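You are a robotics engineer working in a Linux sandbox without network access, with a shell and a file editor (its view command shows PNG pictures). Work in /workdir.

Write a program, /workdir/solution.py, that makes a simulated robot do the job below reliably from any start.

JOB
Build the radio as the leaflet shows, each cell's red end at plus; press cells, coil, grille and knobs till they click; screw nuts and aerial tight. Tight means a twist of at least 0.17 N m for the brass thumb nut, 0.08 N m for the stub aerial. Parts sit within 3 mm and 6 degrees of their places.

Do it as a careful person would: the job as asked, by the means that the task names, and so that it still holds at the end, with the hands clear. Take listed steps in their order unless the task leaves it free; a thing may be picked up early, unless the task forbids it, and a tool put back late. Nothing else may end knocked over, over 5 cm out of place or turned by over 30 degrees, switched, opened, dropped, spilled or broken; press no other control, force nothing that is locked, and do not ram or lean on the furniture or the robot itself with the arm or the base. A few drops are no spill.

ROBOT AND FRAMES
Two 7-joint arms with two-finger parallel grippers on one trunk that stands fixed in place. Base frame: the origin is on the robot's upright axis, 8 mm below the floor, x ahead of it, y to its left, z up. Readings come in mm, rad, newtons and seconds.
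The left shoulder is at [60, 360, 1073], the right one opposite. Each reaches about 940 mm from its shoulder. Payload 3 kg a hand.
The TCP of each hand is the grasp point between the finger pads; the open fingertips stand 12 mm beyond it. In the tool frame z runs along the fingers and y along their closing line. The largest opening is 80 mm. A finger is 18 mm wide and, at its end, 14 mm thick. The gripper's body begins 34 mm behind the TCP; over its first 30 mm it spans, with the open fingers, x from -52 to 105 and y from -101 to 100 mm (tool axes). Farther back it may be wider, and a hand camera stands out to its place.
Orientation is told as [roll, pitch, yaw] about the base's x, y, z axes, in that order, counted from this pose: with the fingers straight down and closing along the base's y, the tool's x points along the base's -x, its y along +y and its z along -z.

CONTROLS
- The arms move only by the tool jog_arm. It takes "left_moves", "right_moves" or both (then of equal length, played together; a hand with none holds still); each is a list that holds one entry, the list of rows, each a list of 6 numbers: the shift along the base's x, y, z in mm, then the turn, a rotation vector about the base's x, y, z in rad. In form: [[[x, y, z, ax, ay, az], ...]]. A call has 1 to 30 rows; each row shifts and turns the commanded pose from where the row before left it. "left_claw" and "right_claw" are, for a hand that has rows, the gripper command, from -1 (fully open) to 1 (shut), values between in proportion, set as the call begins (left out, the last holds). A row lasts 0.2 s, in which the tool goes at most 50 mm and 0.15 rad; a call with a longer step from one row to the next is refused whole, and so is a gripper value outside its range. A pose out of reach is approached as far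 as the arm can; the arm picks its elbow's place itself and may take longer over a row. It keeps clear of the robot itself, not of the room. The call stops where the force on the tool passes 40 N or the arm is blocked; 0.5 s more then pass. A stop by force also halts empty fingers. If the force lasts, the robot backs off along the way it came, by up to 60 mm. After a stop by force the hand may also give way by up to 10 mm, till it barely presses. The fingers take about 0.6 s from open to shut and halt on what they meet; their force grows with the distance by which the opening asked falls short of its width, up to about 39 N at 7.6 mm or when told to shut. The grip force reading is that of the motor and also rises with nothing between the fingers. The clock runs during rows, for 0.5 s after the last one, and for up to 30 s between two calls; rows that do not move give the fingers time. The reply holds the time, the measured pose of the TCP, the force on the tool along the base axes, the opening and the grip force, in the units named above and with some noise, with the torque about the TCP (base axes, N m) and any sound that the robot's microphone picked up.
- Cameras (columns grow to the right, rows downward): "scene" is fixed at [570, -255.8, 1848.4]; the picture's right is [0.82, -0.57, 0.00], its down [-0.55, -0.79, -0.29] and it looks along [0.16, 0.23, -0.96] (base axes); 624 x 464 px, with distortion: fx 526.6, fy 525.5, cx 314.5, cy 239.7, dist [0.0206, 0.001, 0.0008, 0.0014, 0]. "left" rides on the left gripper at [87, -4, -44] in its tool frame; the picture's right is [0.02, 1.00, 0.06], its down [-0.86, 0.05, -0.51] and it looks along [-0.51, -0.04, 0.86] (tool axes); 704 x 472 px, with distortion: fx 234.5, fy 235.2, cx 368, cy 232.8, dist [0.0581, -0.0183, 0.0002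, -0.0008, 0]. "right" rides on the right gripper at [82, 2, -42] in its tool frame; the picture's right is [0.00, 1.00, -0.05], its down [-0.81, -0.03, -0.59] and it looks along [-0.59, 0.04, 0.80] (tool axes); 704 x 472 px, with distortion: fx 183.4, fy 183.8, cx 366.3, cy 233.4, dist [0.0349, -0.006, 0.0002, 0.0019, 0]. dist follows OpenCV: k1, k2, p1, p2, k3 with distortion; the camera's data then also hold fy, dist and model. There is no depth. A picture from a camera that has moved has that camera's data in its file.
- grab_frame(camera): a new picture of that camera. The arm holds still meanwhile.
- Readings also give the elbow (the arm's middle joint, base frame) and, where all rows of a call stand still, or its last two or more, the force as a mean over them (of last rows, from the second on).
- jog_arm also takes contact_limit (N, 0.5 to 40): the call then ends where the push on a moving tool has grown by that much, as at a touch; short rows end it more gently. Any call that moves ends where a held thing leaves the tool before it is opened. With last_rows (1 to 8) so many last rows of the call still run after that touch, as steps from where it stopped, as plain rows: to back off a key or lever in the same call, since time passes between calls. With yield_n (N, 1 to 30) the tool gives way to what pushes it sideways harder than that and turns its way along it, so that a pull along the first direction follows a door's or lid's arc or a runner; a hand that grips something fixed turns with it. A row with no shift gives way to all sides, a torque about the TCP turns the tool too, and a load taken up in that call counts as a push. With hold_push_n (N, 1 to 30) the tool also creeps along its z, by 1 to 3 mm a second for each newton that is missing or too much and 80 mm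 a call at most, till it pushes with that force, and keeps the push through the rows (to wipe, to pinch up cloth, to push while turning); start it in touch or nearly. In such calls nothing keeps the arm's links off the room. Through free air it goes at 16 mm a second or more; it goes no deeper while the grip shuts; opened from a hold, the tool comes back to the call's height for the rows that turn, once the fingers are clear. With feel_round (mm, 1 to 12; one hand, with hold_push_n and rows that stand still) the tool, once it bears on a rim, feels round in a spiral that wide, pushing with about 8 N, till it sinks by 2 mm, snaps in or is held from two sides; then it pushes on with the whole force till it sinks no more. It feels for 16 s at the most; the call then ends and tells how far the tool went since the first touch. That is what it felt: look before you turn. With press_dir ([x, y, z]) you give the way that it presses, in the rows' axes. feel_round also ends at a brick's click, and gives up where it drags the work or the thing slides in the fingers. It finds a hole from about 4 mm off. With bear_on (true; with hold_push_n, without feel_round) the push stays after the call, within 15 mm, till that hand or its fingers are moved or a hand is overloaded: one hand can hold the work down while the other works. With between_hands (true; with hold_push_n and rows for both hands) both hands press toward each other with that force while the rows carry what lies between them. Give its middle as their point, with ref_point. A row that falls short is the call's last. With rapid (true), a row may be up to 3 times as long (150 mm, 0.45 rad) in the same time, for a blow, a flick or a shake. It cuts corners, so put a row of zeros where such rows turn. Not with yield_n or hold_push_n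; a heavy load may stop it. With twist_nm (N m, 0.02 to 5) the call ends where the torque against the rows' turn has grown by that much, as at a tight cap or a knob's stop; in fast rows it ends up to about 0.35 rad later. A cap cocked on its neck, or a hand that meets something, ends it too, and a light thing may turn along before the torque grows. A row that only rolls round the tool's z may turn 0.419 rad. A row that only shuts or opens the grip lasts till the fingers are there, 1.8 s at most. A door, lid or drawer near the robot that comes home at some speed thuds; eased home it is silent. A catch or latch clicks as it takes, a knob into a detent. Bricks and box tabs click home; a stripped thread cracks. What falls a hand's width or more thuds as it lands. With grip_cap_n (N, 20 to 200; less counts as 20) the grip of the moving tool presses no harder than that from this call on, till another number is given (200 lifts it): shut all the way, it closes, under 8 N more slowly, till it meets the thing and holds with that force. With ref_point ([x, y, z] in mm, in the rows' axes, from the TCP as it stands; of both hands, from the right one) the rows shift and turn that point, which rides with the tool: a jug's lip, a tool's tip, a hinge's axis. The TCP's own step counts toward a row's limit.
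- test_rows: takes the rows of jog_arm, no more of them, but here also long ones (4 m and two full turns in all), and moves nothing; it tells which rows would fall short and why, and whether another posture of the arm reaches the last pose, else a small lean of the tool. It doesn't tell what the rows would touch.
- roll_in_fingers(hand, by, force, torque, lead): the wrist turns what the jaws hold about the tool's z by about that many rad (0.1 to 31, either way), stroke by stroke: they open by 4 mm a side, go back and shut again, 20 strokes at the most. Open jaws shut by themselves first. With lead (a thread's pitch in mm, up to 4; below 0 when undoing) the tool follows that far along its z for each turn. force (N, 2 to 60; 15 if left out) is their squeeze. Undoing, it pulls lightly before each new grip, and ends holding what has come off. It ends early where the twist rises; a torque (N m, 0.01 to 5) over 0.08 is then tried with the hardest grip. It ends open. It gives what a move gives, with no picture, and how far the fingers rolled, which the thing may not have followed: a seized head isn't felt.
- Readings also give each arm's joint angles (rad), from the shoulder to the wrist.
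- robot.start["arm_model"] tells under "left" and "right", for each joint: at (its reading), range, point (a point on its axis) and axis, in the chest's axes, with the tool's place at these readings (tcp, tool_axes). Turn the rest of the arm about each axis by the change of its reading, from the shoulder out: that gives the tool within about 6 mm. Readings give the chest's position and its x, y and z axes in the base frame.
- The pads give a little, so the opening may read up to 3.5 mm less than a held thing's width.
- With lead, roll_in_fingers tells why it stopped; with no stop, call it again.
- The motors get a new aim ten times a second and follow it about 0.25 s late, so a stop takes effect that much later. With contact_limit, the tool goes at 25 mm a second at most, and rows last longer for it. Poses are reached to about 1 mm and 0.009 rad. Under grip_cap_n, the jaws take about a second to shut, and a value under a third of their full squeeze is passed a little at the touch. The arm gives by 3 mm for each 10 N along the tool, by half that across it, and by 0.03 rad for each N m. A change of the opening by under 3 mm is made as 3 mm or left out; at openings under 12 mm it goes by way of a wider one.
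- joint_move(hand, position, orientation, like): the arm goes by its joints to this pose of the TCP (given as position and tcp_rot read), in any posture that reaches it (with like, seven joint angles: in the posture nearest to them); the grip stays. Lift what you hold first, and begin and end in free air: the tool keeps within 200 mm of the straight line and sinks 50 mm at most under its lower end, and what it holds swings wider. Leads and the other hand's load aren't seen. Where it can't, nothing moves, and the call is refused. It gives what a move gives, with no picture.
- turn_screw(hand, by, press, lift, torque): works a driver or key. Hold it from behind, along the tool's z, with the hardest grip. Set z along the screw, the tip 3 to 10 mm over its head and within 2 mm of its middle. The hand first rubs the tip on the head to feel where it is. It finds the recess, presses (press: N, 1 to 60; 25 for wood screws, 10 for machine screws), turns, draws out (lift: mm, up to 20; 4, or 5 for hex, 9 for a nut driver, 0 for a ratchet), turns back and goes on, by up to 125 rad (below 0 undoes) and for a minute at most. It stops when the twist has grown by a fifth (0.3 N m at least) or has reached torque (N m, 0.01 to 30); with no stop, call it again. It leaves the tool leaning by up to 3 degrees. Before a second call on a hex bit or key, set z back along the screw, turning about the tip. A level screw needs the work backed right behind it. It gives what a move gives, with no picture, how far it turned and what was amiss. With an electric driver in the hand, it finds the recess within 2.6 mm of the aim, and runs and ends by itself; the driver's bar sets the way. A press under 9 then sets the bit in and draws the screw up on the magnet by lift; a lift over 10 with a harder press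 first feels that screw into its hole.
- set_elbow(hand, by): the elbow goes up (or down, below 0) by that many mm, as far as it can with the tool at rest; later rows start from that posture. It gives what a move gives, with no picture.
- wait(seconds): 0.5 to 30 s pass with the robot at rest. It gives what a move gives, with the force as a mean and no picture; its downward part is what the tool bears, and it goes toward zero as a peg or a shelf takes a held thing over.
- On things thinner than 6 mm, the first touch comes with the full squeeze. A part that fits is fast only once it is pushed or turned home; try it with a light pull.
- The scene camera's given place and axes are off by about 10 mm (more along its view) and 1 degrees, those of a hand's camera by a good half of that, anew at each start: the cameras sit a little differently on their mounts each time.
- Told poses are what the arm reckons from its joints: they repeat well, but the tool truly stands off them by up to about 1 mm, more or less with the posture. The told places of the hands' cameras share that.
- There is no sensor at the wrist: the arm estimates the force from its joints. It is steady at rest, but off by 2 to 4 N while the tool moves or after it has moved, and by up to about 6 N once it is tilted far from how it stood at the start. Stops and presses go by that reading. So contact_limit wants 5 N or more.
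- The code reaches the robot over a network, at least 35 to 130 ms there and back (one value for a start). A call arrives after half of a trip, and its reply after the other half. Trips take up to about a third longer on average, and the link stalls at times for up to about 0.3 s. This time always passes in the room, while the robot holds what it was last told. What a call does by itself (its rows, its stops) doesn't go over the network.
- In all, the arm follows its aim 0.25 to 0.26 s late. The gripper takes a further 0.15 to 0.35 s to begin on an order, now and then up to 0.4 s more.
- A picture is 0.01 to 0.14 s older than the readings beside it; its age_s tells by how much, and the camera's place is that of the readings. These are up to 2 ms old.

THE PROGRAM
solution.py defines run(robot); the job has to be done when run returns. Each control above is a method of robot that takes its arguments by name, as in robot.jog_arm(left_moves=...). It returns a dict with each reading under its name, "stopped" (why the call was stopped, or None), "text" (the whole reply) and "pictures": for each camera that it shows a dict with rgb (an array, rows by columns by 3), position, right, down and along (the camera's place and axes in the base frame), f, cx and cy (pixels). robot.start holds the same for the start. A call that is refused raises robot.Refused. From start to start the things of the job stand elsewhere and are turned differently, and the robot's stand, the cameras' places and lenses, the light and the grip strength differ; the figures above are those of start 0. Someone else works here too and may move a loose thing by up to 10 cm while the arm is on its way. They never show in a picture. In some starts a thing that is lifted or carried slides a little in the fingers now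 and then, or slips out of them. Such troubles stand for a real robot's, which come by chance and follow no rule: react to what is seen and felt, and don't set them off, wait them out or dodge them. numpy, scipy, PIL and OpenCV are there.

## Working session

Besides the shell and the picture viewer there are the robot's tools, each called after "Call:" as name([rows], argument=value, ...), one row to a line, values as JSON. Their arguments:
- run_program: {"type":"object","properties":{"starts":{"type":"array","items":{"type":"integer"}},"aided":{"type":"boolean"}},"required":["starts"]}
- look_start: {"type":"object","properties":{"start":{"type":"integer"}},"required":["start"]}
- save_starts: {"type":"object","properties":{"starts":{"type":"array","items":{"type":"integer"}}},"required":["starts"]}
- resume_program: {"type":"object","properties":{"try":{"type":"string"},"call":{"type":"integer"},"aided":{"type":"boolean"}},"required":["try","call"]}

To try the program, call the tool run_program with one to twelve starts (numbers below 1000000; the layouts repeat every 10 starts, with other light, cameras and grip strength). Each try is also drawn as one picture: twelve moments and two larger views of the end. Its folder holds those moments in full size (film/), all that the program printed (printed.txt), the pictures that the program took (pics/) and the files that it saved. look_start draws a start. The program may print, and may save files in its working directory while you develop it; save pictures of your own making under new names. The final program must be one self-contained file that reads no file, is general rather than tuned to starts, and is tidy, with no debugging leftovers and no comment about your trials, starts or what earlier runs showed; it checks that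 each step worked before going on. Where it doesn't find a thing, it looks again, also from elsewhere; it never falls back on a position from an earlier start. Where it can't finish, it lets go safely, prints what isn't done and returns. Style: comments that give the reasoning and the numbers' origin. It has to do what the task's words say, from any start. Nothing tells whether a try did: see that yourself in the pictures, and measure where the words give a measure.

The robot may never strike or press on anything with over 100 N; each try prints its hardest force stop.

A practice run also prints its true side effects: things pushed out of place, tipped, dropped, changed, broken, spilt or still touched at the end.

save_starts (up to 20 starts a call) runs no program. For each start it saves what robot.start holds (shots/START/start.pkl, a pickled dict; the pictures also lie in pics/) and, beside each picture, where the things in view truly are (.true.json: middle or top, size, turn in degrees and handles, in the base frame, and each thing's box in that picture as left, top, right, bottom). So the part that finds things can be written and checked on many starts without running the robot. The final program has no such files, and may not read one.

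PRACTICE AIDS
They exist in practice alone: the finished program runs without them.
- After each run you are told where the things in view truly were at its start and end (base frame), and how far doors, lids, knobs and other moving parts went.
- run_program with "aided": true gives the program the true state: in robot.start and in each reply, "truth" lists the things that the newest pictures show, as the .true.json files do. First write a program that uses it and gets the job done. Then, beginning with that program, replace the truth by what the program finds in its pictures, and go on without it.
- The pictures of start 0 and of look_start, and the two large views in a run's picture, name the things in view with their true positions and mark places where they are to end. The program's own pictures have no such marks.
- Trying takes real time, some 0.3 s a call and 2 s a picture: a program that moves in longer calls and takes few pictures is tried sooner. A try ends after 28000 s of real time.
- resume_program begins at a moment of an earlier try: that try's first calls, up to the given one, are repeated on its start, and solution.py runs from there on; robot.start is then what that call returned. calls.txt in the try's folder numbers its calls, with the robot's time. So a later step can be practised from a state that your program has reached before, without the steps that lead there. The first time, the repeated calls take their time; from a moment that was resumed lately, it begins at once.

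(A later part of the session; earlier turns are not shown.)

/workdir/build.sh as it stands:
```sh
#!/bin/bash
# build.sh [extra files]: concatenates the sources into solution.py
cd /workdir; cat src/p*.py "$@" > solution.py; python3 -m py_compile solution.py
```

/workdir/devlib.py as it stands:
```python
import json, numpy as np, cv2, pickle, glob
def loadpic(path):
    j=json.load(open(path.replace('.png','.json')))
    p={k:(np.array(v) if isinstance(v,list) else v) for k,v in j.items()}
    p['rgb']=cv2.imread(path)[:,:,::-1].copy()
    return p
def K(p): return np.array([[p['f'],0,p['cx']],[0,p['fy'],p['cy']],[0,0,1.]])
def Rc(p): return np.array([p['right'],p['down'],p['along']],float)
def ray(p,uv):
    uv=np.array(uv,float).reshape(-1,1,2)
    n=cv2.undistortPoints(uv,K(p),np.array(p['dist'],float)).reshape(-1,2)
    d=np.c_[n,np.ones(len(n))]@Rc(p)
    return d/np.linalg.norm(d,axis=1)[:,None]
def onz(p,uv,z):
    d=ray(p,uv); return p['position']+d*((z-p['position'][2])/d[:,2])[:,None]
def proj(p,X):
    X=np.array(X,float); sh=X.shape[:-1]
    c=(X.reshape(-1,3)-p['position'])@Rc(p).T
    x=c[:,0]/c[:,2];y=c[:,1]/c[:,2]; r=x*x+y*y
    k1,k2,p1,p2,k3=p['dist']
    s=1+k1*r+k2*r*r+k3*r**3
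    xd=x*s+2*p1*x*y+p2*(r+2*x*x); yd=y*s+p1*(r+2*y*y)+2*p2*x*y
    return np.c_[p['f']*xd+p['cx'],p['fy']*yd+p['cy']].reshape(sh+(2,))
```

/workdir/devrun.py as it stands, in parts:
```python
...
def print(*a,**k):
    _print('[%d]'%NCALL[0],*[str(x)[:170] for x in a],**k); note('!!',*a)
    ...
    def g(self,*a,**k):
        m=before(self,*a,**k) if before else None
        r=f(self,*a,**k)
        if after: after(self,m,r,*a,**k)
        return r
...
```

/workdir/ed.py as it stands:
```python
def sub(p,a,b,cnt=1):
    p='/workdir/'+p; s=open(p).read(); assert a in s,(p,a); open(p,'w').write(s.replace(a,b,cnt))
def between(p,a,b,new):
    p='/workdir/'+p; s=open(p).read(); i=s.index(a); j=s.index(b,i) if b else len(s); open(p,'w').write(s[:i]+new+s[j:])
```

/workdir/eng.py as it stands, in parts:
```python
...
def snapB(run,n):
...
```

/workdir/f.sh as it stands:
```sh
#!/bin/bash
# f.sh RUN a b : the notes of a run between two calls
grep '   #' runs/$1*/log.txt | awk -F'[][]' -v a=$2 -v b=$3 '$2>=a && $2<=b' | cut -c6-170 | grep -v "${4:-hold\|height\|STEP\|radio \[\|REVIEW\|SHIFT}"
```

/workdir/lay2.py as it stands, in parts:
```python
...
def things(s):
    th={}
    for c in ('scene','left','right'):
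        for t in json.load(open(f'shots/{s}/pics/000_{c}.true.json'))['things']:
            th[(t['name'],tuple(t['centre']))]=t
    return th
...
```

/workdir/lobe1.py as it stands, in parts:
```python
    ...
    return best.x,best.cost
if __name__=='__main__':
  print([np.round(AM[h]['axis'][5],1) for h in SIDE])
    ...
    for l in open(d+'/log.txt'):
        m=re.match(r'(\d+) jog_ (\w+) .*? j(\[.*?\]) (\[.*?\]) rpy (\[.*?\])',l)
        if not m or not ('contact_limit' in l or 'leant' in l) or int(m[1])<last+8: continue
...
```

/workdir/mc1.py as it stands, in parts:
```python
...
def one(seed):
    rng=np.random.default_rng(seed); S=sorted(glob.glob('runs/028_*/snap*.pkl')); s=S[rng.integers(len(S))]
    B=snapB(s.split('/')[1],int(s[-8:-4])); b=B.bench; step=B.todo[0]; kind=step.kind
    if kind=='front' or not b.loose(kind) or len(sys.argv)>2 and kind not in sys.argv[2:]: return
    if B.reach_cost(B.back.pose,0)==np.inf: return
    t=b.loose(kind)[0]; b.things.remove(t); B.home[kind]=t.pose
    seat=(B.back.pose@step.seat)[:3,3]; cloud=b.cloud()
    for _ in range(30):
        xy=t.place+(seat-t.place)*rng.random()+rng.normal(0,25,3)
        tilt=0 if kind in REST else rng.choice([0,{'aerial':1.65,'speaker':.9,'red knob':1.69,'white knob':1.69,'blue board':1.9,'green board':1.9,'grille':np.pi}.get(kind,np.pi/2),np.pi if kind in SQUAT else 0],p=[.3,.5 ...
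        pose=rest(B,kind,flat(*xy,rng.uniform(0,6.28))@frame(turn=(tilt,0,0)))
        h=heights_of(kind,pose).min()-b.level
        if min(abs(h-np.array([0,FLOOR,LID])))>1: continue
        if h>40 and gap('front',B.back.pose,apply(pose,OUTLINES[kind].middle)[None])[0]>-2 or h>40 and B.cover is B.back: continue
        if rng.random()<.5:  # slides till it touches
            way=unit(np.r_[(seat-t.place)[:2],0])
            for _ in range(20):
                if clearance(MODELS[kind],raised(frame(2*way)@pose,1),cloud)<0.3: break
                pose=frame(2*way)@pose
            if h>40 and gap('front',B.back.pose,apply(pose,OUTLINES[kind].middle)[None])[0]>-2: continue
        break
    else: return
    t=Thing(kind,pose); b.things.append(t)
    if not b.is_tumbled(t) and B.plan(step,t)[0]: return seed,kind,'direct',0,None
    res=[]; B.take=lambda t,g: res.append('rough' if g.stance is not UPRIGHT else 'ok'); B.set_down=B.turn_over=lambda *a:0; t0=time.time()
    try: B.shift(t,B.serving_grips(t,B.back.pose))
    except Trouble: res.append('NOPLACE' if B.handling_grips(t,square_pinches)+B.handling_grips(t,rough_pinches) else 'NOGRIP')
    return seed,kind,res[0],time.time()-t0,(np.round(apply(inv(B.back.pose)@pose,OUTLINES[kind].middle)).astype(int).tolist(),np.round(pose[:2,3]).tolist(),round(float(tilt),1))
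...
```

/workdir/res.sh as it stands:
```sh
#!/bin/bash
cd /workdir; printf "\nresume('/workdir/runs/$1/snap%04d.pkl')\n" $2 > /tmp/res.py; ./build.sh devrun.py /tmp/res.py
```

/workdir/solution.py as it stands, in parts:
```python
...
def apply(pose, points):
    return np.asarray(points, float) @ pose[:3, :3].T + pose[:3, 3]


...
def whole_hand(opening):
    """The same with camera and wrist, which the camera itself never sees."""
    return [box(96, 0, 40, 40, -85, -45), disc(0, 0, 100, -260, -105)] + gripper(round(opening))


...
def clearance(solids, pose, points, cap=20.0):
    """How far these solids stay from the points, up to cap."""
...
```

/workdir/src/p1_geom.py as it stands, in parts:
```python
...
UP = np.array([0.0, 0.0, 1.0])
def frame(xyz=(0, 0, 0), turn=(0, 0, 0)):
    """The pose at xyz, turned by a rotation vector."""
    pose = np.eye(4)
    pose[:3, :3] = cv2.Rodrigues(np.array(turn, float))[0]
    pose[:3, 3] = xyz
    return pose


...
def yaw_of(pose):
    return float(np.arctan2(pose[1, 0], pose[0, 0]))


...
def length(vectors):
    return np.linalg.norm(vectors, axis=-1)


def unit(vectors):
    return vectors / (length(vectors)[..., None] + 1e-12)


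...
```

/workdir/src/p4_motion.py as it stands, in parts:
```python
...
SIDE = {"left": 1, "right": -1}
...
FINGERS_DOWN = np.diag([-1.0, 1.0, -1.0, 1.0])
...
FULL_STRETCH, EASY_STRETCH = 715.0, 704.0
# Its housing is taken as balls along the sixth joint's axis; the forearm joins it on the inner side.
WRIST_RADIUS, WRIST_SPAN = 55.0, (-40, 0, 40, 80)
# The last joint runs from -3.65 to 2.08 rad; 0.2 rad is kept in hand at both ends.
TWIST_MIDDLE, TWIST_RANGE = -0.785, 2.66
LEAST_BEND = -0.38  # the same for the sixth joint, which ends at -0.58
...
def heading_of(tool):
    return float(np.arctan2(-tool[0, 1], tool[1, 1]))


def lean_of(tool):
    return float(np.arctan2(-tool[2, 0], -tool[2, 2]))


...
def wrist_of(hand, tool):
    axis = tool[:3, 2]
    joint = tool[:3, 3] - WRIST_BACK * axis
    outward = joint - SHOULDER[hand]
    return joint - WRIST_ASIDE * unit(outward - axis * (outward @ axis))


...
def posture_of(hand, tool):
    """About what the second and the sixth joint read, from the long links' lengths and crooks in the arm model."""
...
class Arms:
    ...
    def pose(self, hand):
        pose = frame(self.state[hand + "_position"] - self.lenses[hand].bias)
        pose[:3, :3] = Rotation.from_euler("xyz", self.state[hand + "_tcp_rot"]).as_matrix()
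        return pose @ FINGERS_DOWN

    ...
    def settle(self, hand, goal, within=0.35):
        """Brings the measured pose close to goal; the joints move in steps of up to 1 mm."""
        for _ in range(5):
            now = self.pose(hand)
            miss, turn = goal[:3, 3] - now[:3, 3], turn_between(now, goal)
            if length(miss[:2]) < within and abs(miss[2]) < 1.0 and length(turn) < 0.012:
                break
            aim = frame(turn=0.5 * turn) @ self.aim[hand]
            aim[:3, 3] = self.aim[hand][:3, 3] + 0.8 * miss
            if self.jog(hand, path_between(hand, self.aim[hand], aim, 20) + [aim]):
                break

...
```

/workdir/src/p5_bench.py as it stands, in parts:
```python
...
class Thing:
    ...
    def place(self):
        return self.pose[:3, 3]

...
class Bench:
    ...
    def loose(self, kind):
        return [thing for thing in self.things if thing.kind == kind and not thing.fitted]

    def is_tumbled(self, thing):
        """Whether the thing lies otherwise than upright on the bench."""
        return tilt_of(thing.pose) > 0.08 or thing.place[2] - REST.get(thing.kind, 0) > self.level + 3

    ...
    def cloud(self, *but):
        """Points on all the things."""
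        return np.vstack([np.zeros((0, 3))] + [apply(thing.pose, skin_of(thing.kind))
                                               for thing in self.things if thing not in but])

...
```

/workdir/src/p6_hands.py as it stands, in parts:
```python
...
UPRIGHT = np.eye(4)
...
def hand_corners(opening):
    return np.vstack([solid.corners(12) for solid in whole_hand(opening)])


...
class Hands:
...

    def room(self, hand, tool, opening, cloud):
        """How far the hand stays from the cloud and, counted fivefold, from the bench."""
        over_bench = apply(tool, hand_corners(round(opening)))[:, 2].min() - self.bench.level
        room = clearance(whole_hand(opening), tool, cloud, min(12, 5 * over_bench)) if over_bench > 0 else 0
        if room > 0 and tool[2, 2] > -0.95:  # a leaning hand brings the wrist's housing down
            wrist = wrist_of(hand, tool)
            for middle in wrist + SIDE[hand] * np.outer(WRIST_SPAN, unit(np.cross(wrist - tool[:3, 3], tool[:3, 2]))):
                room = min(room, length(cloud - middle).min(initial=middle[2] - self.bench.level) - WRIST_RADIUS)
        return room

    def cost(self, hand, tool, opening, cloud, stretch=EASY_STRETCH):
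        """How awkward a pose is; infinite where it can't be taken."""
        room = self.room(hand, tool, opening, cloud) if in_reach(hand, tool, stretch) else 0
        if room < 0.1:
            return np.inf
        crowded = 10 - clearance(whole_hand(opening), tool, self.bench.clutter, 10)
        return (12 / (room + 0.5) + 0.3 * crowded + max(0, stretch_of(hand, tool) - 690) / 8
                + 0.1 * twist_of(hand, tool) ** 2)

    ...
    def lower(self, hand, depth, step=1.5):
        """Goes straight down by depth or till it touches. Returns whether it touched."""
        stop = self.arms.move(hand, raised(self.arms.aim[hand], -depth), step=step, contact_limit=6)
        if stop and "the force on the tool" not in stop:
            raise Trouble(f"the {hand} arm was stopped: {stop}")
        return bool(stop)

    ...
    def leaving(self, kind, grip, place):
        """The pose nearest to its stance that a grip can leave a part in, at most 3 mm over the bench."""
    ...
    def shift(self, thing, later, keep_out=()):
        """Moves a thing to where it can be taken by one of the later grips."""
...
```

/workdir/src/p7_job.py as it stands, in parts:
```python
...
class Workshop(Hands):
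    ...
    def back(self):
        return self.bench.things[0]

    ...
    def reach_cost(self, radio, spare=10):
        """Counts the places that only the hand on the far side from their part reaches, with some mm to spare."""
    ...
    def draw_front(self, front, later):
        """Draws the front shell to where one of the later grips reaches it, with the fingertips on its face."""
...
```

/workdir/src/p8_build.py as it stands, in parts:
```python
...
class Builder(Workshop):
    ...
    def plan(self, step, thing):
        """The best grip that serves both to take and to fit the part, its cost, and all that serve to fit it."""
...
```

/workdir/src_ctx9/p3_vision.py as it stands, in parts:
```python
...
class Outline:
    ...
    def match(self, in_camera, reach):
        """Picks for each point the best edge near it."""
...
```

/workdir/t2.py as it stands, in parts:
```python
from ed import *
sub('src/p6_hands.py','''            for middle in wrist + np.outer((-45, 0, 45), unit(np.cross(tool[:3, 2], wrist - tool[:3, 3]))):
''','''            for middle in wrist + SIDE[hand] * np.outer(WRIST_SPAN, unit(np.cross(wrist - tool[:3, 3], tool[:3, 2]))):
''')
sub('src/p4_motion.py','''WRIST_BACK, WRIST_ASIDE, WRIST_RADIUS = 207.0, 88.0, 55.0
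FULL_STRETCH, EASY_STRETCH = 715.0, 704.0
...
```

```bash
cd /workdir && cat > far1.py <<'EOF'
# offline: which grip and resting place each far part gets
from eng import *; import sys,time,lobe1,eng
from multiprocessing import Pool
def one(s):
    run,n=s.split('/')[1],int(s[-8:-4]); B=snapB(run,n); b=B.bench; step=B.todo[0]
    if not b.loose(step.kind) or B.reach_cost(B.back.pose,0)==np.inf: return
    if any(b.is_tumbled(t) for t in b.things[1:] if not t.fitted): return
    thing,grip,_,later=min(((t,*B.plan(step,t)) for t in b.loose(step.kind)),key=lambda p:p[2])
    if grip or not later: return
    out=[]; t0=time.time()
    def rep(tag,h,T): out.append('%s lean %.2f wr %d j6 %.2f room %.0f'%(tag,lean_of(T),wrist_of(h,T)[2]-b.level,posture_of(h,T)[1],B.room(h,T,40,b.cloud(thing))))
    if step.kind=='front':
        def stop(t,g): rep('draw',g.hand,t.pose@g.local); raise KeyError
        B.approach=stop; B.shift=lambda t,*a:(out.append('shift '+t.kind),b.things.remove(t))
        try: B.draw_front(thing,later)
        except KeyError: pass
        except Trouble as e: out.append('FAIL '+str(e))
    else:
        G=[]
        B.take=lambda t,g:(G.append(g),rep('take'+'(rough)'*(g.stance is not UPRIGHT),g.hand,t.pose@g.local))
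        B.set_down=lambda h,p: rep('down %s'%np.round(p[:2,3]).astype(int).tolist(),h,B.leaving(thing.kind,G[0],p)@G[0].local)
        B.nudge=lambda t: out.append('NUDGE')
        try: B.shift(thing,later)
        except Trouble as e: out.append('FAIL')
    return run[:3],run[9:],n,step.kind,np.round(thing.place[:2]).astype(int).tolist(),' | '.join(out)
if __name__=='__main__':
    S=sorted(sum((glob.glob(f'runs/{r}*/snap*.pkl') for r in sys.argv[1:]),[]))
    with Pool(2) as p:
        for r in p.map(one,S,1):
            if r: print(*r)
EOF
time timeout 560 python3 -u far1.py 028
```

```text
028 1200 207 green board [845, 206] take lean 0.30 wr 212 j6 0.93 room 12 | down [795, 180] lean 0.30 wr 194 j6 0.41 room 12
028 1200 280 front [901, -325] shift white knob | draw lean 0.30 wr 221 j6 0.59 room 12
028 1200 427 grille [906, 108] take lean -0.80 wr 105 j6 0.13 room 8 | down [810, 195] lean -0.80 wr 126 j6 -0.22 room 11
028 1201 259 front [867, -260] draw lean 0.30 wr 221 j6 0.48 room 12
028 1201 504 grille [888, 253] take lean -0.50 wr 161 j6 0.37 room 8 | down [810, 255] lean -0.50 wr 163 j6 0.11 room 11
028 1201 616 aerial [663, -320] take lean -0.00 wr 243 j6 0.51 room 12 | down [600, -180] lean -0.00 wr 244 j6 0.44 room 12
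028 1202 180 cell [699, 274] take lean -0.00 wr 221 j6 0.56 room 10 | down [660, 270] lean -0.00 wr 222 j6 0.48 room 12
028 1202 280 green board [846, 335] take lean 0.30 wr 213 j6 0.87 room 8 | down [825, 345] lean 0.30 wr 213 j6 0.79 room 12
028 1202 352 front [840, -281] shift red knob | draw lean -0.00 wr 255 j6 0.90 room 12
028 1202 498 grille [872, 194] take lean -0.50 wr 164 j6 0.37 room 8 | down [810, 210] lean -0.50 wr 164 j6 0.16 room 11
028 1203 48 coil [684, 347] take lean -0.00 wr 220 j6 0.51 room 7 | down [675, 345] lean -0.00 wr 221 j6 0.48 room 12
028 1203 176 cell [556, 331] take lean -0.00 wr 220 j6 0.26 room 8 | down [600, 330] lean -0.00 wr 222 j6 0.35 room 12
028 1203 353 green board [889, 302] take lean 0.20 wr 231 j6 0.87 room 12 | down [675, 345] lean 0.20 wr 231 j6 0.23 room 12
028 1203 424 front [846, -239] draw lean -0.00 wr 256 j6 0.96 room 12
028 1203 509 nut [810, -53] take lean -0.30 wr 189 j6 0.59 room 5 | down [780, -105] lean -0.30 wr 189 j6 0.41 room 8
028 1203 703 aerial [633, -297] take lean -0.00 wr 243 j6 0.46 room 12 | down [615, -165] lean -0.00 wr 244 j6 0.48 room 12
028 1204 169 cell [610, 153] take lean -0.10 wr 227 j6 1.00 room 11 | down [630, 150] lean -0.10 wr 221 j6 0.91 room 12
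028 1204 281 speaker [807, 117] take lean 0.10 wr 224 j6 0.83 room 12 | down [675, 135] lean 0.10 wr 224 j6 0.45 room 12
028 1204 407 blue board [902, 231] take lean -0.70 wr 137 j6 0.17 room 12 | down [810, 225] lean -0.70 wr 140 j6 -0.12 room 12
028 1204 450 front [854, -377] shift white knob | draw lean -0.00 wr 255 j6 0.94 room 12
028 1204 659 grille [894, 141] take lean -0.70 wr 118 j6 0.11 room 10 | down [810, 210] lean -0.70 wr 119 j6 -0.23 room 10
028 1205 125 cell [670, 212] take lean -0.00 wr 222 j6 0.51 room 12 | down [660, 195] lean -0.00 wr 222 j6 0.50 room 12
028 1205 252 speaker [869, 48] take lean -0.70 wr 129 j6 0.14 room 8 | down [690, 150] lean -0.70 wr 171 j6 -0.07 room 12
028 1205 299 green board [841, 243] take lean -0.00 wr 226 j6 1.05 room 7 | down [810, 270] lean -0.00 wr 227 j6 0.87 room 12
028 1205 373 front [922, -329] shift aerial | draw lean 0.30 wr 220 j6 0.67 room 12
028 1205 535 grille [890, 154] take lean -0.70 wr 118 j6 0.08 room 9 | down [795, 165] lean -0.70 wr 118 j6 -0.24 room 10
028 1206 115 cell [670, 270] take lean -0.10 wr 225 j6 0.58 room 6 | down [630, 300] lean -0.10 wr 219 j6 0.37 room 12
028 1206 165 cell [657, 195] take lean -0.10 wr 229 j6 0.66 room 12 | down [645, 195] lean -0.10 wr 230 j6 0.63 room 12
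028 1206 294 blue board [913, 138] take lean -0.80 wr 104 j6 0.09 room 12 | down [795, 165] lean -0.80 wr 103 j6 -0.37 room 12
028 1206 456 grille [835, 72] take lean -0.50 wr 170 j6 0.43 room 12 | down [780, 120] lean -0.50 wr 169 j6 0.19 room 5
028 1207 186 cell [653, 231] take lean -0.00 wr 222 j6 0.48 room 12 | down [630, 150] lean -0.00 wr 222 j6 0.48 room 12
028 1207 283 green board [904, 240] take lean -0.70 wr 131 j6 0.12 room 12 | down [630, 150] lean -0.70 wr 187 j6 0.37 room 12
028 1207 364 front [874, -352] shift red knob | draw lean 0.30 wr 222 j6 0.49 room 12
028 1207 510 grille [854, 125] take lean -0.40 wr 175 j6 0.47 room 10 | down [795, 150] lean -0.40 wr 175 j6 0.25 room 7
028 1208 248 blue board [880, 256] take lean 0.50 wr 160 j6 0.27 room 12 | down [810, 255] lean 0.50 wr 159 j6 0.05 room 12
028 1208 411 grille [836, 112] take lean -0.30 wr 189 j6 0.59 room 11 | down [795, 195] lean -0.30 wr 189 j6 0.36 room 11
028 1208 521 aerial [575, -283] take lean -0.00 wr 243 j6 0.33 room 12 | down [570, -210] lean -0.00 wr 244 j6 0.36 room 12
028 1209 67 coil [604, 85] take lean -0.00 wr 221 j6 0.49 room 8 | down [585, 120] lean -0.00 wr 221 j6 0.42 room 12
028 1209 107 coil [627, 180] take lean -0.00 wr 221 j6 0.45 room 8 | down [600, 225] lean -0.00 wr 221 j6 0.37 room 12
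028 1209 281 blue board [927, 293] take lean -0.70 wr 149 j6 0.16 room 12 | down [825, 300] lean -0.70 wr 149 j6 -0.18 room 12
028 1209 326 front [857, -257] draw lean -0.00 wr 255 j6 0.99 room 12
028 1209 445 grille [860, 201] take lean -0.30 wr 189 j6 0.58 room 12 | down [810, 225] lean -0.30 wr 222 j6 1.06 room 7
028 1209 559 aerial [693, -267] take lean -0.00 wr 243 j6 0.58 room 12 | down [600, -180] lean -0.00 wr 244 j6 0.44 room 12
028 1216 179 cell [670, 270] take lean -0.10 wr 225 j6 0.58 room 6 | down [645, 255] lean -0.10 wr 230 j6 0.61 room 12
028 1216 309 blue board [915, 136] take lean -0.80 wr 102 j6 0.12 room 11 | down [795, 165] lean -0.80 wr 103 j6 -0.37 room 12
028 1216 461 grille [836, 71] take lean -0.50 wr 169 j6 0.44 room 6 | down [780, 120] lean -0.50 wr 169 j6 0.19 room 2
028 1219 67 coil [605, 84] take lean -0.00 wr 221 j6 0.49 room 7 | down [585, 120] lean -0.00 wr 221 j6 0.42 room 12
028 1219 338 green board [899, 407] take lean 0.50 wr 162 j6 0.33 room 12 | down [825, 360] lean 0.50 wr 163 j6 0.08 room 12
028 1219 387 blue board [927, 291] take lean -0.70 wr 150 j6 0.16 room 12 | down [825, 300] lean -0.70 wr 149 j6 -0.18 room 12
028 1219 436 front [857, -258] draw lean -0.00 wr 256 j6 0.99 room 12
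028 1219 576 grille [861, 200] take lean -0.30 wr 189 j6 0.58 room 12 | down [810, 225] lean -0.30 wr 222 j6 1.06 room 5
028 1219 684 aerial [693, -268] take lean -0.00 wr 244 j6 0.59 room 12 | down [600, -180] lean -0.00 wr 244 j6 0.44 room 12
real	1m17.079s
user	2m31.191s
sys	0m0.466s
```

```bash
cd /workdir && python3 - <<'EOF'
from ed import *
sub('src/p4_motion.py','''# Its housing is taken as balls along the sixth joint's axis; the forearm joins it on the inner side.
WRIST_RADIUS, WRIST_SPAN = 55.0, (-40, 0, 40, 80)
''','''# Its housing is taken as balls along the sixth joint's axis; the forearm joins it on the inner side.
# As the arm picks its elbow's place, either end of that axis may dip by this much (rad).
WRIST_RADIUS, WRIST_SPAN, WRIST_DIP = 55.0, (-40, 0, 40, 80), 0.3
''')
sub('src/p6_hands.py','''            for middle in wrist + SIDE[hand] * np.outer(WRIST_SPAN, unit(np.cross(wrist - tool[:3, 3], tool[:3, 2]))):
''','''            inward = SIDE[hand] * unit(np.cross(wrist - tool[:3, 3], tool[:3, 2]))
            for middle in (wrist + span * inward - abs(span) * WRIST_DIP * UP for span in WRIST_SPAN):
''')
EOF
sed -i "s/    if grip or not later: return/    if grip or not later or thing.place[0]<800: return/" far1.py
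(timeout 560 python3 -u far1.py 028 029_start1200 042 | grep -v "front\|take lean -\?0.[0-3]" | cut -c1-150)
```

```text
028 1200 427 grille [906, 108] take lean -0.80 wr 105 j6 0.13 room 7 | down [795, 180] lean -0.80 wr 110 j6 -0.34 room 8
028 1201 504 grille [888, 253] take lean -0.50 wr 161 j6 0.37 room 8 | down [810, 255] lean -0.50 wr 163 j6 0.11 room 11
028 1202 498 grille [872, 194] take lean -0.50 wr 164 j6 0.37 room 8 | down [810, 210] lean -0.50 wr 164 j6 0.16 room 11
028 1204 407 blue board [902, 231] take lean -0.70 wr 137 j6 0.17 room 12 | down [810, 225] lean -0.70 wr 140 j6 -0.12 room 12
028 1204 659 grille [894, 141] take lean -0.70 wr 118 j6 0.11 room 10 | down [810, 210] lean -0.70 wr 119 j6 -0.23 room 10
028 1205 252 speaker [869, 48] take lean -0.70 wr 130 j6 0.15 room 12 | down [690, 150] lean -0.70 wr 157 j6 -0.28 room 12
028 1205 535 grille [890, 154] take lean -0.70 wr 118 j6 0.08 room 9 | down [795, 165] lean -0.70 wr 118 j6 -0.24 room 10
028 1206 294 blue board [913, 138] take lean -0.70 wr 123 j6 0.24 room 12 | down [795, 165] lean -0.70 wr 123 j6 -0.23 room 9
028 1206 456 grille [835, 72] take lean -0.50 wr 170 j6 0.43 room 9 | down [780, 120] lean -0.50 wr 169 j6 0.19 room 4
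028 1207 283 green board [904, 240] take lean -0.70 wr 131 j6 0.12 room 12 | down [630, 150] lean -0.70 wr 187 j6 0.37 room 12
028 1207 510 grille [854, 125] take lean -0.40 wr 175 j6 0.47 room 10 | down [795, 150] lean -0.40 wr 175 j6 0.25 room 7
028 1208 248 blue board [880, 256] take lean 0.50 wr 160 j6 0.27 room 12 | down [810, 255] lean 0.50 wr 159 j6 0.05 room 12
028 1209 281 blue board [927, 293] take lean -0.70 wr 149 j6 0.15 room 12 | down [825, 300] lean -0.70 wr 148 j6 -0.19 room 12
028 1216 309 blue board [915, 136] take lean -0.70 wr 147 j6 0.24 room 12 | down [795, 165] lean -0.70 wr 149 j6 -0.21 room 12
028 1216 461 grille [836, 71] take lean -0.50 wr 169 j6 0.44 room 6 | down [780, 120] lean -0.50 wr 169 j6 0.19 room 2
028 1219 338 green board [899, 407] take lean 0.50 wr 162 j6 0.33 room 12 | down [825, 360] lean 0.50 wr 163 j6 0.08 room 12
028 1219 387 blue board [927, 291] take lean -0.70 wr 149 j6 0.16 room 12 | down [825, 300] lean -0.70 wr 149 j6 -0.19 room 12
029 1200 700 grille [906, 107] take lean -0.80 wr 105 j6 0.14 room 5 | down [795, 180] lean -0.80 wr 110 j6 -0.34 room 8
042 1500 1029 grille [907, 108] take lean -0.80 wr 105 j6 0.14 room 7 | down [795, 165] lean -0.80 wr 109 j6 -0.34 room 3
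042 1501 918 grille [887, 253] take lean -0.50 wr 162 j6 0.36 room 9 | down [810, 255] lean -0.50 wr 163 j6 0.11 room 11
042 1502 758 grille [872, 194] take lean -0.50 wr 163 j6 0.37 room 6 | down [810, 210] lean -0.50 wr 164 j6 0.16 room 11
042 1503 426 green board [890, 303] take lean -0.60 wr 153 j6 0.24 room 12 | down [675, 345] lean -0.60 wr 154 j6 -0.34 room 12
042 1504 550 blue board [903, 231] take lean -0.60 wr 155 j6 0.32 room 12 | down [810, 225] lean -0.60 wr 157 j6 0.02 room 12
042 1504 966 grille [894, 142] take lean -0.70 wr 118 j6 0.11 room 11 | down [810, 210] lean -0.70 wr 119 j6 -0.23 room 10
042 1505 410 speaker [869, 50] take lean -0.70 wr 129 j6 0.15 room 12 | down [690, 150] lean -0.70 wr 157 j6 -0.28 room 12
042 1506 484 blue board [914, 137] take lean -0.70 wr 126 j6 0.26 room 12 | down [795, 165] lean -0.70 wr 127 j6 -0.22 room 10
042 1506 850 grille [836, 71] take lean 0.40 wr 173 j6 0.45 room 7 | down [780, 120] lean 0.40 wr 219 j6 1.14 room 12
042 1508 448 blue board [879, 257] take lean 0.50 wr 159 j6 0.26 room 12 | down [810, 255] lean 0.50 wr 159 j6 0.05 room 12
042 1509 853 blue board [926, 291] take lean -0.70 wr 149 j6 0.15 room 12 | down [825, 300] lean -0.70 wr 149 j6 -0.19 room 12
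```

```bash
cd /workdir && grep -H "leant" runs/*/log.txt | cut -c1-330; cat > far2.py <<'EOF'
from eng import *; import lobe1
def balls(B,h,T,cloud):
    w=wrist_of(h,T); inward=SIDE[h]*unit(np.cross(w-T[:3,3],T[:3,2]))
    return [int(length(cloud-(w+s*inward-abs(s)*WRIST_DIP*UP)).min()-WRIST_RADIUS) for s in WRIST_SPAN]
for run,n in (('029_start1200',700),('042_start1500',1029)):
    B=snapB(run,n); b=B.bench; t=b.loose('grille')[0]; cloud=b.cloud(t)
    for l in open(f'runs/{run}/log.txt'):
        m=re.match(r'(\d+) jog_ (\w+) .*? j(\[.*?\]) (\[.*?\]) rpy (\[.*?\])',l)
        if m and n<int(m[1])<n+60 and ('leant' in l or 'contact_limit' in l):
            T=frame(eval(m[4])); T[:3,:3]=Rotation.from_euler('xyz',eval(m[5])).as_matrix(); T=T@FINGERS_DOWN
            print(run,m[1],m[4],'head %.2f lean %.2f'%(heading_of(T),lean_of(T)),balls(B,m[2],T,cloud),'LEANT'*('leant' in l))
    G=[]
    def rep(h,T): print('  plan',np.round(T[:3,3]),'head %.2f lean %.2f'%(heading_of(T),lean_of(T)),balls(B,h,T,cloud))
    B.take=lambda t,g:(G.append(g),rep(g.hand,t.pose@g.local))
    B.set_down=lambda h,p: rep(h,B.leaving(t.kind,G[0],p)@G[0].local)
    B.shift(t,B.plan(B.todo[0],t)[2]); print('  radio',np.round(B.back.place),round(yaw_of(B.back.pose),2))
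EOF
timeout 300 python3 -u far2.py
```

```text
runs/021_start6/log.txt:354 jog_ left 6r [0.0, 0.0, -20.11, 0.0, -0.0, 0.0] {'contact_limit': 7} -> 591.5 [836.6, 69.4, 757.9] rpy [-0.003, 0.798, -2.622] F [2.2, -0.3, 3.5] op 68.0 g 0.1 the left forearm leant on something, up to 8 N
runs/021_start6/log.txt:355 jog_ left 2r [-0.19, 0.65, -0.1, -0.0, -0.0, 0.0]  -> 592.5 [836.6, 69.5, 757.9] rpy [-0.003, 0.798, -2.622] F [2.1, -0.3, 3.4] op 68.0 g 0.1 the left forearm leant on something, up to 5 N
runs/021_start6/log.txt:356 jog_ left 2r [-0.19, 0.57, -0.1, -0.0, -0.0, 0.0]  -> 593.5 [836.6, 70.2, 757.6] rpy [-0.001, 0.798, -2.62] F [1.0, -1.4, 3.2] op 68.0 g 0.1 the left forearm leant on something, up to 8 N
runs/021_start6/log.txt:357 jog_ left 1r [0.0, 0.0, 0.0, 0.0, 0.0, 0.0] {'left_claw': 1.0} -> 595.3 [837.0, 71.0, 758.1] rpy [0.007, 0.799, -2.607] F [2.0, -2.6, 7.2] op 54.2 g 39.3 the left forearm leant on something, up to 9 N
runs/029_start1200/log.txt:712 jog_ left 6r [0.0, 0.0, -20.25, -0.0, -0.0, -0.0] {'contact_limit': 7} -> 1369.0 j[0.2, 1.5, 0.2] [908.1, 110.4, 758.3] rpy [0.0, 0.81, 2.883] F [1.3, 0.3, 0.0] op 67.9 g 0.0 the left forearm leant on something, up to 18 N
runs/029_start1200/log.txt:713 jog_ left 2r [-1.17, -1.86, -2.25, 0.0, 0.0, -0.0]  -> 1370.0 j[0.2, 1.5, 0.2] [907.5, 111.0, 756.6] rpy [0.0, 0.804, 2.88] F [0.1, -1.0, 0.7] op 67.9 g 0.0 the left forearm leant on something, up to 21 N
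runs/029_start1200/log.txt:714 jog_ left 2r [-0.69, -2.34, -0.89, 0.0, 0.0, -0.0]  -> 1370.9 j[0.2, 1.6, 0.2] [907.0, 107.1, 756.9] rpy [0.002, 0.806, 2.88] F [-0.4, 0.4, 1.4] op 67.9 g 0.0 the left forearm leant on something, up to 17 N
runs/029_start1200/log.txt:715 jog_ left 2r [-0.29, 0.78, -1.13, 0.0, 0.0, 0.0]  -> 1371.9 j[0.2, 1.6, 0.2] [906.6, 107.8, 755.5] rpy [0.0, 0.799, 2.883] F [-0.8, 0.3, 0.9] op 67.9 g 0.1 the left forearm leant on something, up to 17 N
runs/029_start1200/log.txt:716 jog_ left 1r [0.0, 0.0, 0.0, 0.0, 0.0, 0.0] {'left_claw': 1.0} -> 1373.5 j[0.2, 1.6, 0.2] [906.5, 106.7, 757.1] rpy [-0.002, 0.804, 2.883] F [0.1, 1.1, 0.5] op 54.0 g 45.2 the left forearm leant on something, up to 26 N
runs/029_start1200/log.txt:717 jog_ left 2r [0.0, 0.0, 27.57, 0.0, 0.0, 0.0]  -> 1374.7 j[0.2, 1.4, 0.2] [904.6, 105.0, 777.9] rpy [-0.004, 0.794, 2.88] F [-2.4, -0.2, -0.2] op 54.0 g 44.7 the left forearm leant on something, up to 26 N
runs/042_start1500/log.txt:1041 jog_ left 6r [0.0, 0.0, -20.24, -0.0, 0.0, 0.0] {'contact_limit': 7} -> 2136.1 j[0.2, 1.5, 0.1] [907.3, 109.8, 757.7] rpy [0.005, 0.796, 2.876] F [0.9, -2.4, -1.1] op 68.0 g 0.0 the left forearm leant on something, up to 11 N
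runs/042_start1500/log.txt:1042 jog_ left 2r [-0.36, -0.64, -1.21, 0.0, -0.0, 0.0]  -> 2137.1 j[0.2, 1.5, 0.1] [908.3, 109.6, 759.4] rpy [0.004, 0.803, 2.88] F [0.1, -2.6, -0.9] op 68.0 g 0.0 the left forearm leant on something, up to 16 N
runs/042_start1500/log.txt:1043 jog_ left 2r [-1.16, -0.48, -2.57, 0.0, 0.0, 0.0]  -> 2138.2 j[0.2, 1.5, 0.1] [908.7, 108.2, 761.5] rpy [-0.003, 0.808, 2.877] F [0.2, -2.4, -1.6] op 68.0 g 0.0 the left forearm leant on something, up to 24 N
runs/042_start1500/log.txt:1044 jog_ left 2r [-1.48, 0.64, -4.25, 0.0, 0.0, 0.0]  -> 2139.2 j[0.2, 1.5, 0.1] [908.6, 108.7, 762.2] rpy [0.002, 0.815, 2.885] F [-0.1, -1.9, -1.5] op 68.0 g 0.1 the left forearm leant on something, up to 32 N | hardest press of base, trunk or arm so far: 31 N
runs/042_start1500/log.txt:1045 jog_ left 2r [-1.4, 0.24, -4.81, 0.0, 0.01, -0.0]  -> 2140.3 j[0.2, 1.5, 0.1] [908.5, 110.0, 760.9] rpy [0.007, 0.813, 2.885] F [0.7, -2.1, -1.7] op 68.0 g 0.0 the left forearm leant on something, up to 42 N | hardest press of base, trunk or arm so far: 42 N | stops so far: 1 | stopped in row 2 (l
runs/042_start1500/log.txt:1046 jog_ left 1r [0.0, 0.0, 0.0, 0.0, 0.0, 0.0] {'left_claw': 1.0} -> 2142.0 j[0.2, 1.5, 0.1] [908.2, 109.9, 759.5] rpy [0.003, 0.804, 2.883] F [-0.3, -2.3, -1.5] op 54.0 g 42.9 the left forearm leant on something, up to 10 N | hardest press of base, trunk or arm so far: 42 N | stops so far: 1
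runs/045_start1605/log.txt:50 jog_ left 8r [0.0, 0.0, -36.0, 0.0, -0.0, 0.0]  -> 103.5 j[0.5, 1.3, -0.4] [823.4, 65.3, 758.4] rpy [0.0, 0.909, 2.775] F [-2.7, 0.6, -1.8] op 0.0 g 30.2 the left forearm leant on something, up to 30 N
runs/045_start1605/log.txt:51 jog_ left 15r [41.86, -16.1, 0.0, 0.0, 0.0, 0.0]  -> 106.0 j[0.4, 1.4, -0.2] [844.7, 58.1, 750.2] rpy [0.0, 0.899, 2.775] F [-1.9, 0.5, 1.6] op 0.0 g 30.1 the left forearm leant on something, up to 30 N | stops so far: 1 | stopped in row 10 (left hand): the arm was blocked (hand on something outside
runs/045_start1605/log.txt:52 jog_ left 1r [0.0, 0.0, 0.0, 0.0, 0.0, 0.0] {'left_claw': 0.85} -> 107.5 j[0.4, 1.4, -0.2] [845.1, 57.8, 750.7] rpy [0.0, 0.9, 2.775] F [-1.8, 0.8, 1.5] op 6.0 g 0.0 the left forearm leant on something, up to 7 N | stops so far: 1
runs/045_start1605/log.txt:53 jog_ left 6r [0.0, 0.0, 106.6, -0.0, -0.0, -0.0]  -> 109.5 j[0.3, 1.1, -0.1] [844.6, 57.7, 856.1] rpy [-0.002, 0.899, 2.775] F [-1.2, -1.1, 0.2] op 6.0 g 0.1 the left forearm leant on something, up to 7 N | stops so far: 1
029_start1200 712 [908.1, 110.4, 758.3] head 2.88 lean -0.81 [41, 34, 5, -26] LEANT
029_start1200 713 [907.5, 111.0, 756.6] head 2.88 lean -0.80 [41, 33, 5, -26] LEANT
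029_start1200 714 [907.0, 107.1, 756.9] head 2.88 lean -0.81 [39, 32, 2, -27] LEANT
029_start1200 715 [906.6, 107.8, 755.5] head 2.88 lean -0.80 [39, 33, 3, -28] LEANT
029_start1200 716 [906.5, 106.7, 757.1] head 2.88 lean -0.80 [40, 33, 2, -28] LEANT
029_start1200 717 [904.6, 105.0, 777.9] head 2.88 lean -0.79 [57, 54, 19, -6] LEANT
029_start1200 723 [810.3, 195.6, 755.5] head 2.88 lean -0.81 [136, 104, 64, 24] 
029_start1200 736 [809.5, 194.9, 755.3] head -1.04 lean -0.00 [167, 162, 133, 104] 
  plan [906. 107. 754.] head 2.62 lean -0.80 [35, 38, 22, 5]
  plan [795. 180. 755.] head 2.62 lean -0.80 [127, 101, 70, 43]
  radio [652. -29. 738.] -1.57
042_start1500 1041 [907.3, 109.8, 757.7] head 2.87 lean -0.80 [44, 35, 8, -23] LEANT
042_start1500 1042 [908.3, 109.6, 759.4] head 2.88 lean -0.80 [44, 35, 8, -23] LEANT
042_start1500 1043 [908.7, 108.2, 761.5] head 2.88 lean -0.81 [44, 36, 8, -23] LEANT
042_start1500 1044 [908.6, 108.7, 762.2] head 2.88 lean -0.82 [44, 35, 8, -24] LEANT
042_start1500 1045 [908.5, 110.0, 760.9] head 2.88 lean -0.81 [44, 35, 8, -24] LEANT
042_start1500 1046 [908.2, 109.9, 759.5] head 2.88 lean -0.80 [44, 35, 8, -24] LEANT
042_start1500 1053 [814.4, 194.7, 760.1] head 2.88 lean -0.80 [134, 108, 67, 27] 
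042_start1500 1066 [813.0, 193.7, 756.3] head -1.04 lean 0.00 [169, 164, 134, 106] 
  plan [907. 108. 755.] head 2.62 lean -0.80 [38, 39, 25, 7]
  plan [795. 165. 756.] head 2.62 lean -0.80 [118, 92, 60, 33]
  radio [651. -33. 739.] -1.58
```

```bash
cd /workdir && python3 - <<'EOF'
from ed import *
sub('src/p4_motion.py','WRIST_DIP = 55.0,','WRIST_DIP = 45.0,')
sub('src/p4_motion.py','''            if length(miss[:2]) < within and abs(miss[2]) < 1.0 and length(turn) < 0.012:
                break
''','''            there = length(miss[:2]) < within and abs(miss[2]) < 1.0 and length(turn) < 0.012
            if there or "leant on" in self.state["text"]:  # an arm that touches something isn't driven on
                break
''')
between('src/p6_hands.py','    def room(self','    def cost(self','''    def room(self, hand, tool, opening, cloud):
        """How far the hand stays from the cloud and, counted fivefold, from the bench."""
        over_bench = apply(tool, hand_corners(round(opening)))[:, 2].min() - self.bench.level
        room = clearance(whole_hand(opening), tool, cloud, min(12, 5 * over_bench)) if over_bench > 0 else 0
        # A leaning hand brings the wrist's housing down. Its place is less sure, so its room counts half.
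        if room > 0 and tool[2, 2] > -0.95:
            wrist = wrist_of(hand, tool)
            inward = SIDE[hand] * unit(np.cross(wrist - tool[:3, 3], tool[:3, 2]))
            for middle in (wrist + span * inward - abs(span) * WRIST_DIP * UP for span in WRIST_SPAN):
                nearest = length(cloud - middle).min(initial=middle[2] - self.bench.level)
                room = min(room, (nearest - WRIST_RADIUS) / 2)
        return room

''')
EOF
cat ed.py; grep -n "def room" -A18 src/p6_hands.py; sed -i 's/balls(B,h,T,cloud):/balls(B,h,T,cloud,WRIST_RADIUS=55):/' far2.py; timeout 300 python3 -u far2.py | grep plan; ./build.sh; awk 'length>120' solution.py
```

```text
def sub(p,a,b,cnt=1):
    p='/workdir/'+p; s=open(p).read(); assert a in s,(p,a); open(p,'w').write(s.replace(a,b,cnt))
def between(p,a,b,new):
    p='/workdir/'+p; s=open(p).read(); i=s.index(a); j=s.index(b,i) if b else len(s); open(p,'w').write(s[:i]+new+s[j:])
136:    def room(self, hand, tool, opening, cloud):
137-        """How far the hand stays from the cloud and, counted fivefold, from the bench."""
138-        over_bench = apply(tool, hand_corners(round(opening)))[:, 2].min() - self.bench.level
139-        room = clearance(whole_hand(opening), tool, cloud, min(12, 5 * over_bench)) if over_bench > 0 else 0
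140-        # A leaning hand brings the wrist's housing down. Its place is less sure, so its room counts half.
141-        if room > 0 and tool[2, 2] > -0.95:
142-            wrist = wrist_of(hand, tool)
143-            inward = SIDE[hand] * unit(np.cross(wrist - tool[:3, 3], tool[:3, 2]))
144-            for middle in (wrist + span * inward - abs(span) * WRIST_DIP * UP for span in WRIST_SPAN):
145-                nearest = length(cloud - middle).min(initial=middle[2] - self.bench.level)
146-                room = min(room, (nearest - WRIST_RADIUS) / 2)
147-        return room
148-
149-    def cost(self, hand, tool, opening, cloud, stretch=EASY_STRETCH):
150-        """How awkward a pose is; infinite where it can't be taken."""
151-        room = self.room(hand, tool, opening, cloud) if in_reach(hand, tool, stretch) else 0
152-        if room < 0.1:
153-            return np.inf
154-        crowded = 10 - clearance(whole_hand(opening), tool, self.bench.clutter, 10)
  plan [906. 107. 754.] head 2.62 lean -0.80 [35, 38, 22, 5]
  plan [810. 195. 755.] head -2.87 lean -0.80 [123, 92, 52, 14]
  plan [907. 108. 755.] head 2.62 lean -0.80 [38, 39, 25, 7]
  plan [795. 165. 756.] head 2.62 lean -0.80 [118, 92, 60, 33]
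```

```bash
cd /workdir; sed -i 's/B.set_down=B.turn_over=lambda \*a:0/B.set_down=B.turn_over=B.nudge=lambda *a:0/' mc1.py; time timeout 570 python3 -u mc1.py 500
```

```text
real	9m30.014s
user	0m0.518s
sys	0m0.066s
```

```bash
cd /workdir && pkill -f mc1.py; (timeout 1800 python3 -u mc1.py 400 > /tmp/mc1.txt 2>&1 &) ; sleep 560; cat /tmp/mc1.txt; uptime
```

```text
 22:55:54 up 15:49,  0 users,  load average: 2.00, 2.00, 1.65
```

```bash
sleep 240; cat /tmp/mc1.txt; ps aux | grep mc1 | head -5 | cut -c1-120
```

```text
aerial {'direct': 6, 'ok': 10, 'rough': 4}
blue board {'direct': 10, 'rough': 1, 'ok': 13}
cell {'direct': 31, 'ok': 33, 'rough': 3}
choke {'direct': 10, 'ok': 19, 'rough': 1}
coil {'ok': 11, 'rough': 3, 'direct': 9, 'NOGRIP': 1}
green board {'ok': 18, 'direct': 7, 'rough': 4}
grille {'ok': 20, 'direct': 2, 'rough': 1, 'NOGRIP': 1}
nut {'ok': 43, 'rough': 7, 'direct': 6}
red knob {'ok': 17, 'rough': 5, 'direct': 5}
speaker {'ok': 17, 'direct': 10}
white knob {'ok': 23, 'direct': 7, 'rough': 3}
(160, 'grille', 'NOGRIP') [-147, 275, 8] [923.0, 116.0] 0.0
(389, 'coil', 'NOGRIP') [-101, 26, 12] [665.0, 101.0] 0.0
time 59.87948942184448
agent     9754  0.0  0.0   4320  2648 ?        S    22:59   0:00 grep mc1
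```

```bash
cd /workdir && ls runs/042_start1503/snap* runs/042_start1505/snap* | tr '\n' ' '; ./f.sh 042_start1503 540 680 | head -30; cat ex8.py; cat /tmp/res.py
```

```text
runs/042_start1503/snap0079.pkl runs/042_start1503/snap0152.pkl runs/042_start1503/snap0203.pkl runs/042_start1503/snap0235.pkl runs/042_start1503/snap0288.pkl runs/042_start1503/snap0339.pkl runs/042_start1503/snap0400.pkl runs/042_start1503/snap0426.pkl runs/042_start1503/snap0471.pkl runs/042_start1503/snap0495.pkl runs/042_start1503/snap0591.pkl runs/042_start1503/snap0652.pkl runs/042_start1503/snap0713.pkl runs/042_start1503/snap0773.pkl runs/042_start1503/snap0834.pkl runs/042_start1503/snap0895.pkl runs/042_start1503/snap0957.pkl runs/042_start1503/snap1018.pkl runs/042_start1503/snap1077.pkl runs/042_start1503/snap1137.pkl runs/042_start1503/snap1198.pkl runs/042_start1505/snap0048.pkl runs/042_start1505/snap0064.pkl runs/042_start1505/snap0094.pkl runs/042_start1505/snap0124.pkl runs/042_start1505/snap0165.pkl runs/042_start1505/snap0217.pkl runs/042_start1505/snap0264.pkl runs/042_start1505/snap0315.pkl runs/042_start1505/snap0410.pkl runs/042_start1505/snap0481.pkl runs/042_start1505/snap0535.pkl runs/042_start1505/snap0604.pkl runs/042_start1505/snap0633.pkl runs/042_start1505/snap0683.pkl runs/042_start1505/snap0727.pkl runs/042_start1505/snap0859.pkl runs/042_start1505/snap0935.pkl runs/042_start1505/snap0995.pkl runs/042_start1505/snap1069.pkl runs/042_start1505/snap1144.pkl runs/042_start1505/snap1203.pkl runs/042_start1505/snap1277.pkl runs/042_start1505/snap1352.pkl runs/042_start1505/snap1409.pkl runs/042_start1505/snap1482.pkl runs/042_start1505/snap1541.pkl [565] FIND front [687.0, 7.0, 736.0] False 0.3 at [669.9, 91.2, 751.8] tilt 0.0
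[578] FIND front [685.0, 15.0, 736.0] False 0.05 at [675.0, -1.1, 739.4] tilt 0.18
[591] FIND front [685.0, 85.0, 736.0] False 0.02 at [677.2, 39.8, 748.7] tilt 0.18
[591] !! Trying again: the front isn't to be seen.
[626] FIND front [687.0, 7.0, 736.0] False 0.3 at [669.9, 90.6, 751.7] tilt 0.0
[639] FIND front [755.0, 15.0, 736.0] False 0.26 at [669.9, 95.8, 751.8] tilt 0.0
[652] FIND front [715.0, -50.0, 736.0] False 0.17 at [671.4, 38.3, 738.3] tilt 0.02
[652] !! Trying again: the front isn't to be seen.


# dev: lets parts go in mid-carry, to practise the recovery
_go=Hands.go; _ins=Builder.insert; DROP={}
def _insert(self,step,thing,hand,seat):
    if 'rng' not in DROP: DROP['rng']=np.random.default_rng(int(self.arms.robot.start['left_position'][0]*10)); DROP['done']=set()
    key=(step.kind,tuple(step.seat[:2,3])); DROP['now']=key not in DROP['done'] and DROP['rng'].random()<CHANCE.get(step.kind,0); DROP['done'].add(key)
    try: return _ins(self,step,thing,hand,seat)
    finally: DROP['now']=False
def _go2(self,hand,*goals,**o):
    if DROP.get('now') and len(goals)>1 and self.held[hand]:
        DROP['now']=False; k=DROP['rng'].integers(1,len(goals)+1); _go(self,hand,*goals[:k],**o)
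        print('DROP',self.held[hand].kind,'%d/%d'%(k,len(goals)))
        self.arms.move(hand,*(goals[k:k+3] or [raised(goals[-1],.1)]),**o,**{hand+'_claw':float(max(-1,1-(self.arms.opening(hand)+14)/40))})
        self.arms.set_opening(hand,0); self.slipped[hand]=True; raise Trouble('slip')
    return _go(self,hand,*goals,**o)
Hands.go=_go2; Builder.insert=_insert
CHANCE={'coil':.7,'cell':.5,'choke':.7,'speaker':.7,'green board':.7,'blue board':.7,'front':.6,'nut':.5,'grille':.7,'red knob':.7,'white knob':.7,'aerial':.8}
_p2=print
def print(*a): 'again: slip' in str(a[0]) or _p2(*[str(x)[:100] for x in a])

resume('/workdir/runs/042_start1507/snap0226.pkl')
_rs=restore
def restore(B,d): _rs(B,d); B.todo=B.todo[:1]
```

```bash
cd /workdir && ./res.sh 042_start1503 591 && printf '_rs=restore\ndef restore(B,d): _rs(B,d); B.todo=B.todo[:3]\n' >> /tmp/res.py && ./build.sh devrun.py /tmp/res.py && tail -4 solution.py
```

```text
resume('/workdir/runs/042_start1503/snap0591.pkl')
_rs=restore
def restore(B,d): _rs(B,d); B.todo=B.todo[:3]
```

Call:
resume_program(try="042_start1503", call=591)

```text
start 1503: the program ran to its end; ended at 1650 s after 155 calls; force stops 0; side effects: none; picture: runs/047_start1503/film.png
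truly, at the start (base frame, mm): radio back shell middle [669.0, 46.0, 764.0], turned -90.0 degrees; red choke middle [729.0, -127.0, 749.0], turned 85.0 degrees; round radio speaker middle [776.0, 247.0, 750.0], turned -75.0 degrees; blue radio board middle [767.0, 341.0, 760.0], turned -93.0 degrees; green radio board middle [890.0, 303.0, 760.0], turned -67.0 degrees; radio front shell middle [846.0, -239.0, 757.0], turned -82.0 degrees; copper aerial coil middle [684.0, 348.0, 743.0], turned 101.0 degrees; purple laptop cell middle [556.0, 332.0, 744.0], turned -86.0 degrees; purple laptop cell middle [565.0, 135.0, 744.0], turned 80.0 degrees; brass thumb nut middle [810.0, -52.0, 743.0], turned -110.0 degrees; brass thumb nut middle [627.0, -225.0, 743.0], turned -41.0 degrees; black speaker grille middle [817.0, 184.0, 743.0], turned -64.0 degrees; red radio knob middle [634.0, -152.0, 744.0], turned -97.0 degrees; white radio knob middle [670.0, 250.0, 744.0], turned -95.0 degrees; stub aerial middle [632.0, -297.0, 770.0], turned -121.0 degrees; green screwdriver middle [907.0, -421.0, 747.0], turned 6.0 degrees
truly, at the end (base frame, mm): radio back shell middle [668.0, 44.0, 764.0], turned -91.0 degrees; round radio speaker middle [670.0, 107.0, 762.0], turned -45.0 degrees; blue radio board middle [632.0, 34.0, 768.0], turned -92.0 degrees; green radio board middle [631.0, -33.0, 768.0], turned -91.0 degrees; radio front shell middle [667.0, 44.0, 773.0], turned -91.0 degrees; brass thumb nut middle [718.0, -59.0, 788.0], turned -136.0 degrees; brass thumb nut middle [618.0, 147.0, 788.0], turned -22.0 degrees; black speaker grille middle [817.0, 184.0, 743.0], turned -64.0 degrees; red radio knob middle [634.0, -152.0, 744.0], turned -97.0 degrees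; white radio knob middle [670.0, 250.0, 744.0], turned -95.0 degrees; stub aerial middle [632.0, -297.0, 770.0], turned -121.0 degrees; round silver motor middle [633.0, -593.0, 762.0], turned -147.0 degrees; teal block battery middle [681.0, -522.0, 759.0], turned -20.0 degrees; white phone charger middle [746.0, -537.0, 749.0], turned -71.0 degrees; tall blue capacitor middle [814.0, -576.0, 756.0], turned -64.0 degrees; white pocket tray middle [810.0, -761.0, 746.0], turned -87.0 degrees
[591] Trying again: the front isn't to be seen.
[746] The radio is built.
```

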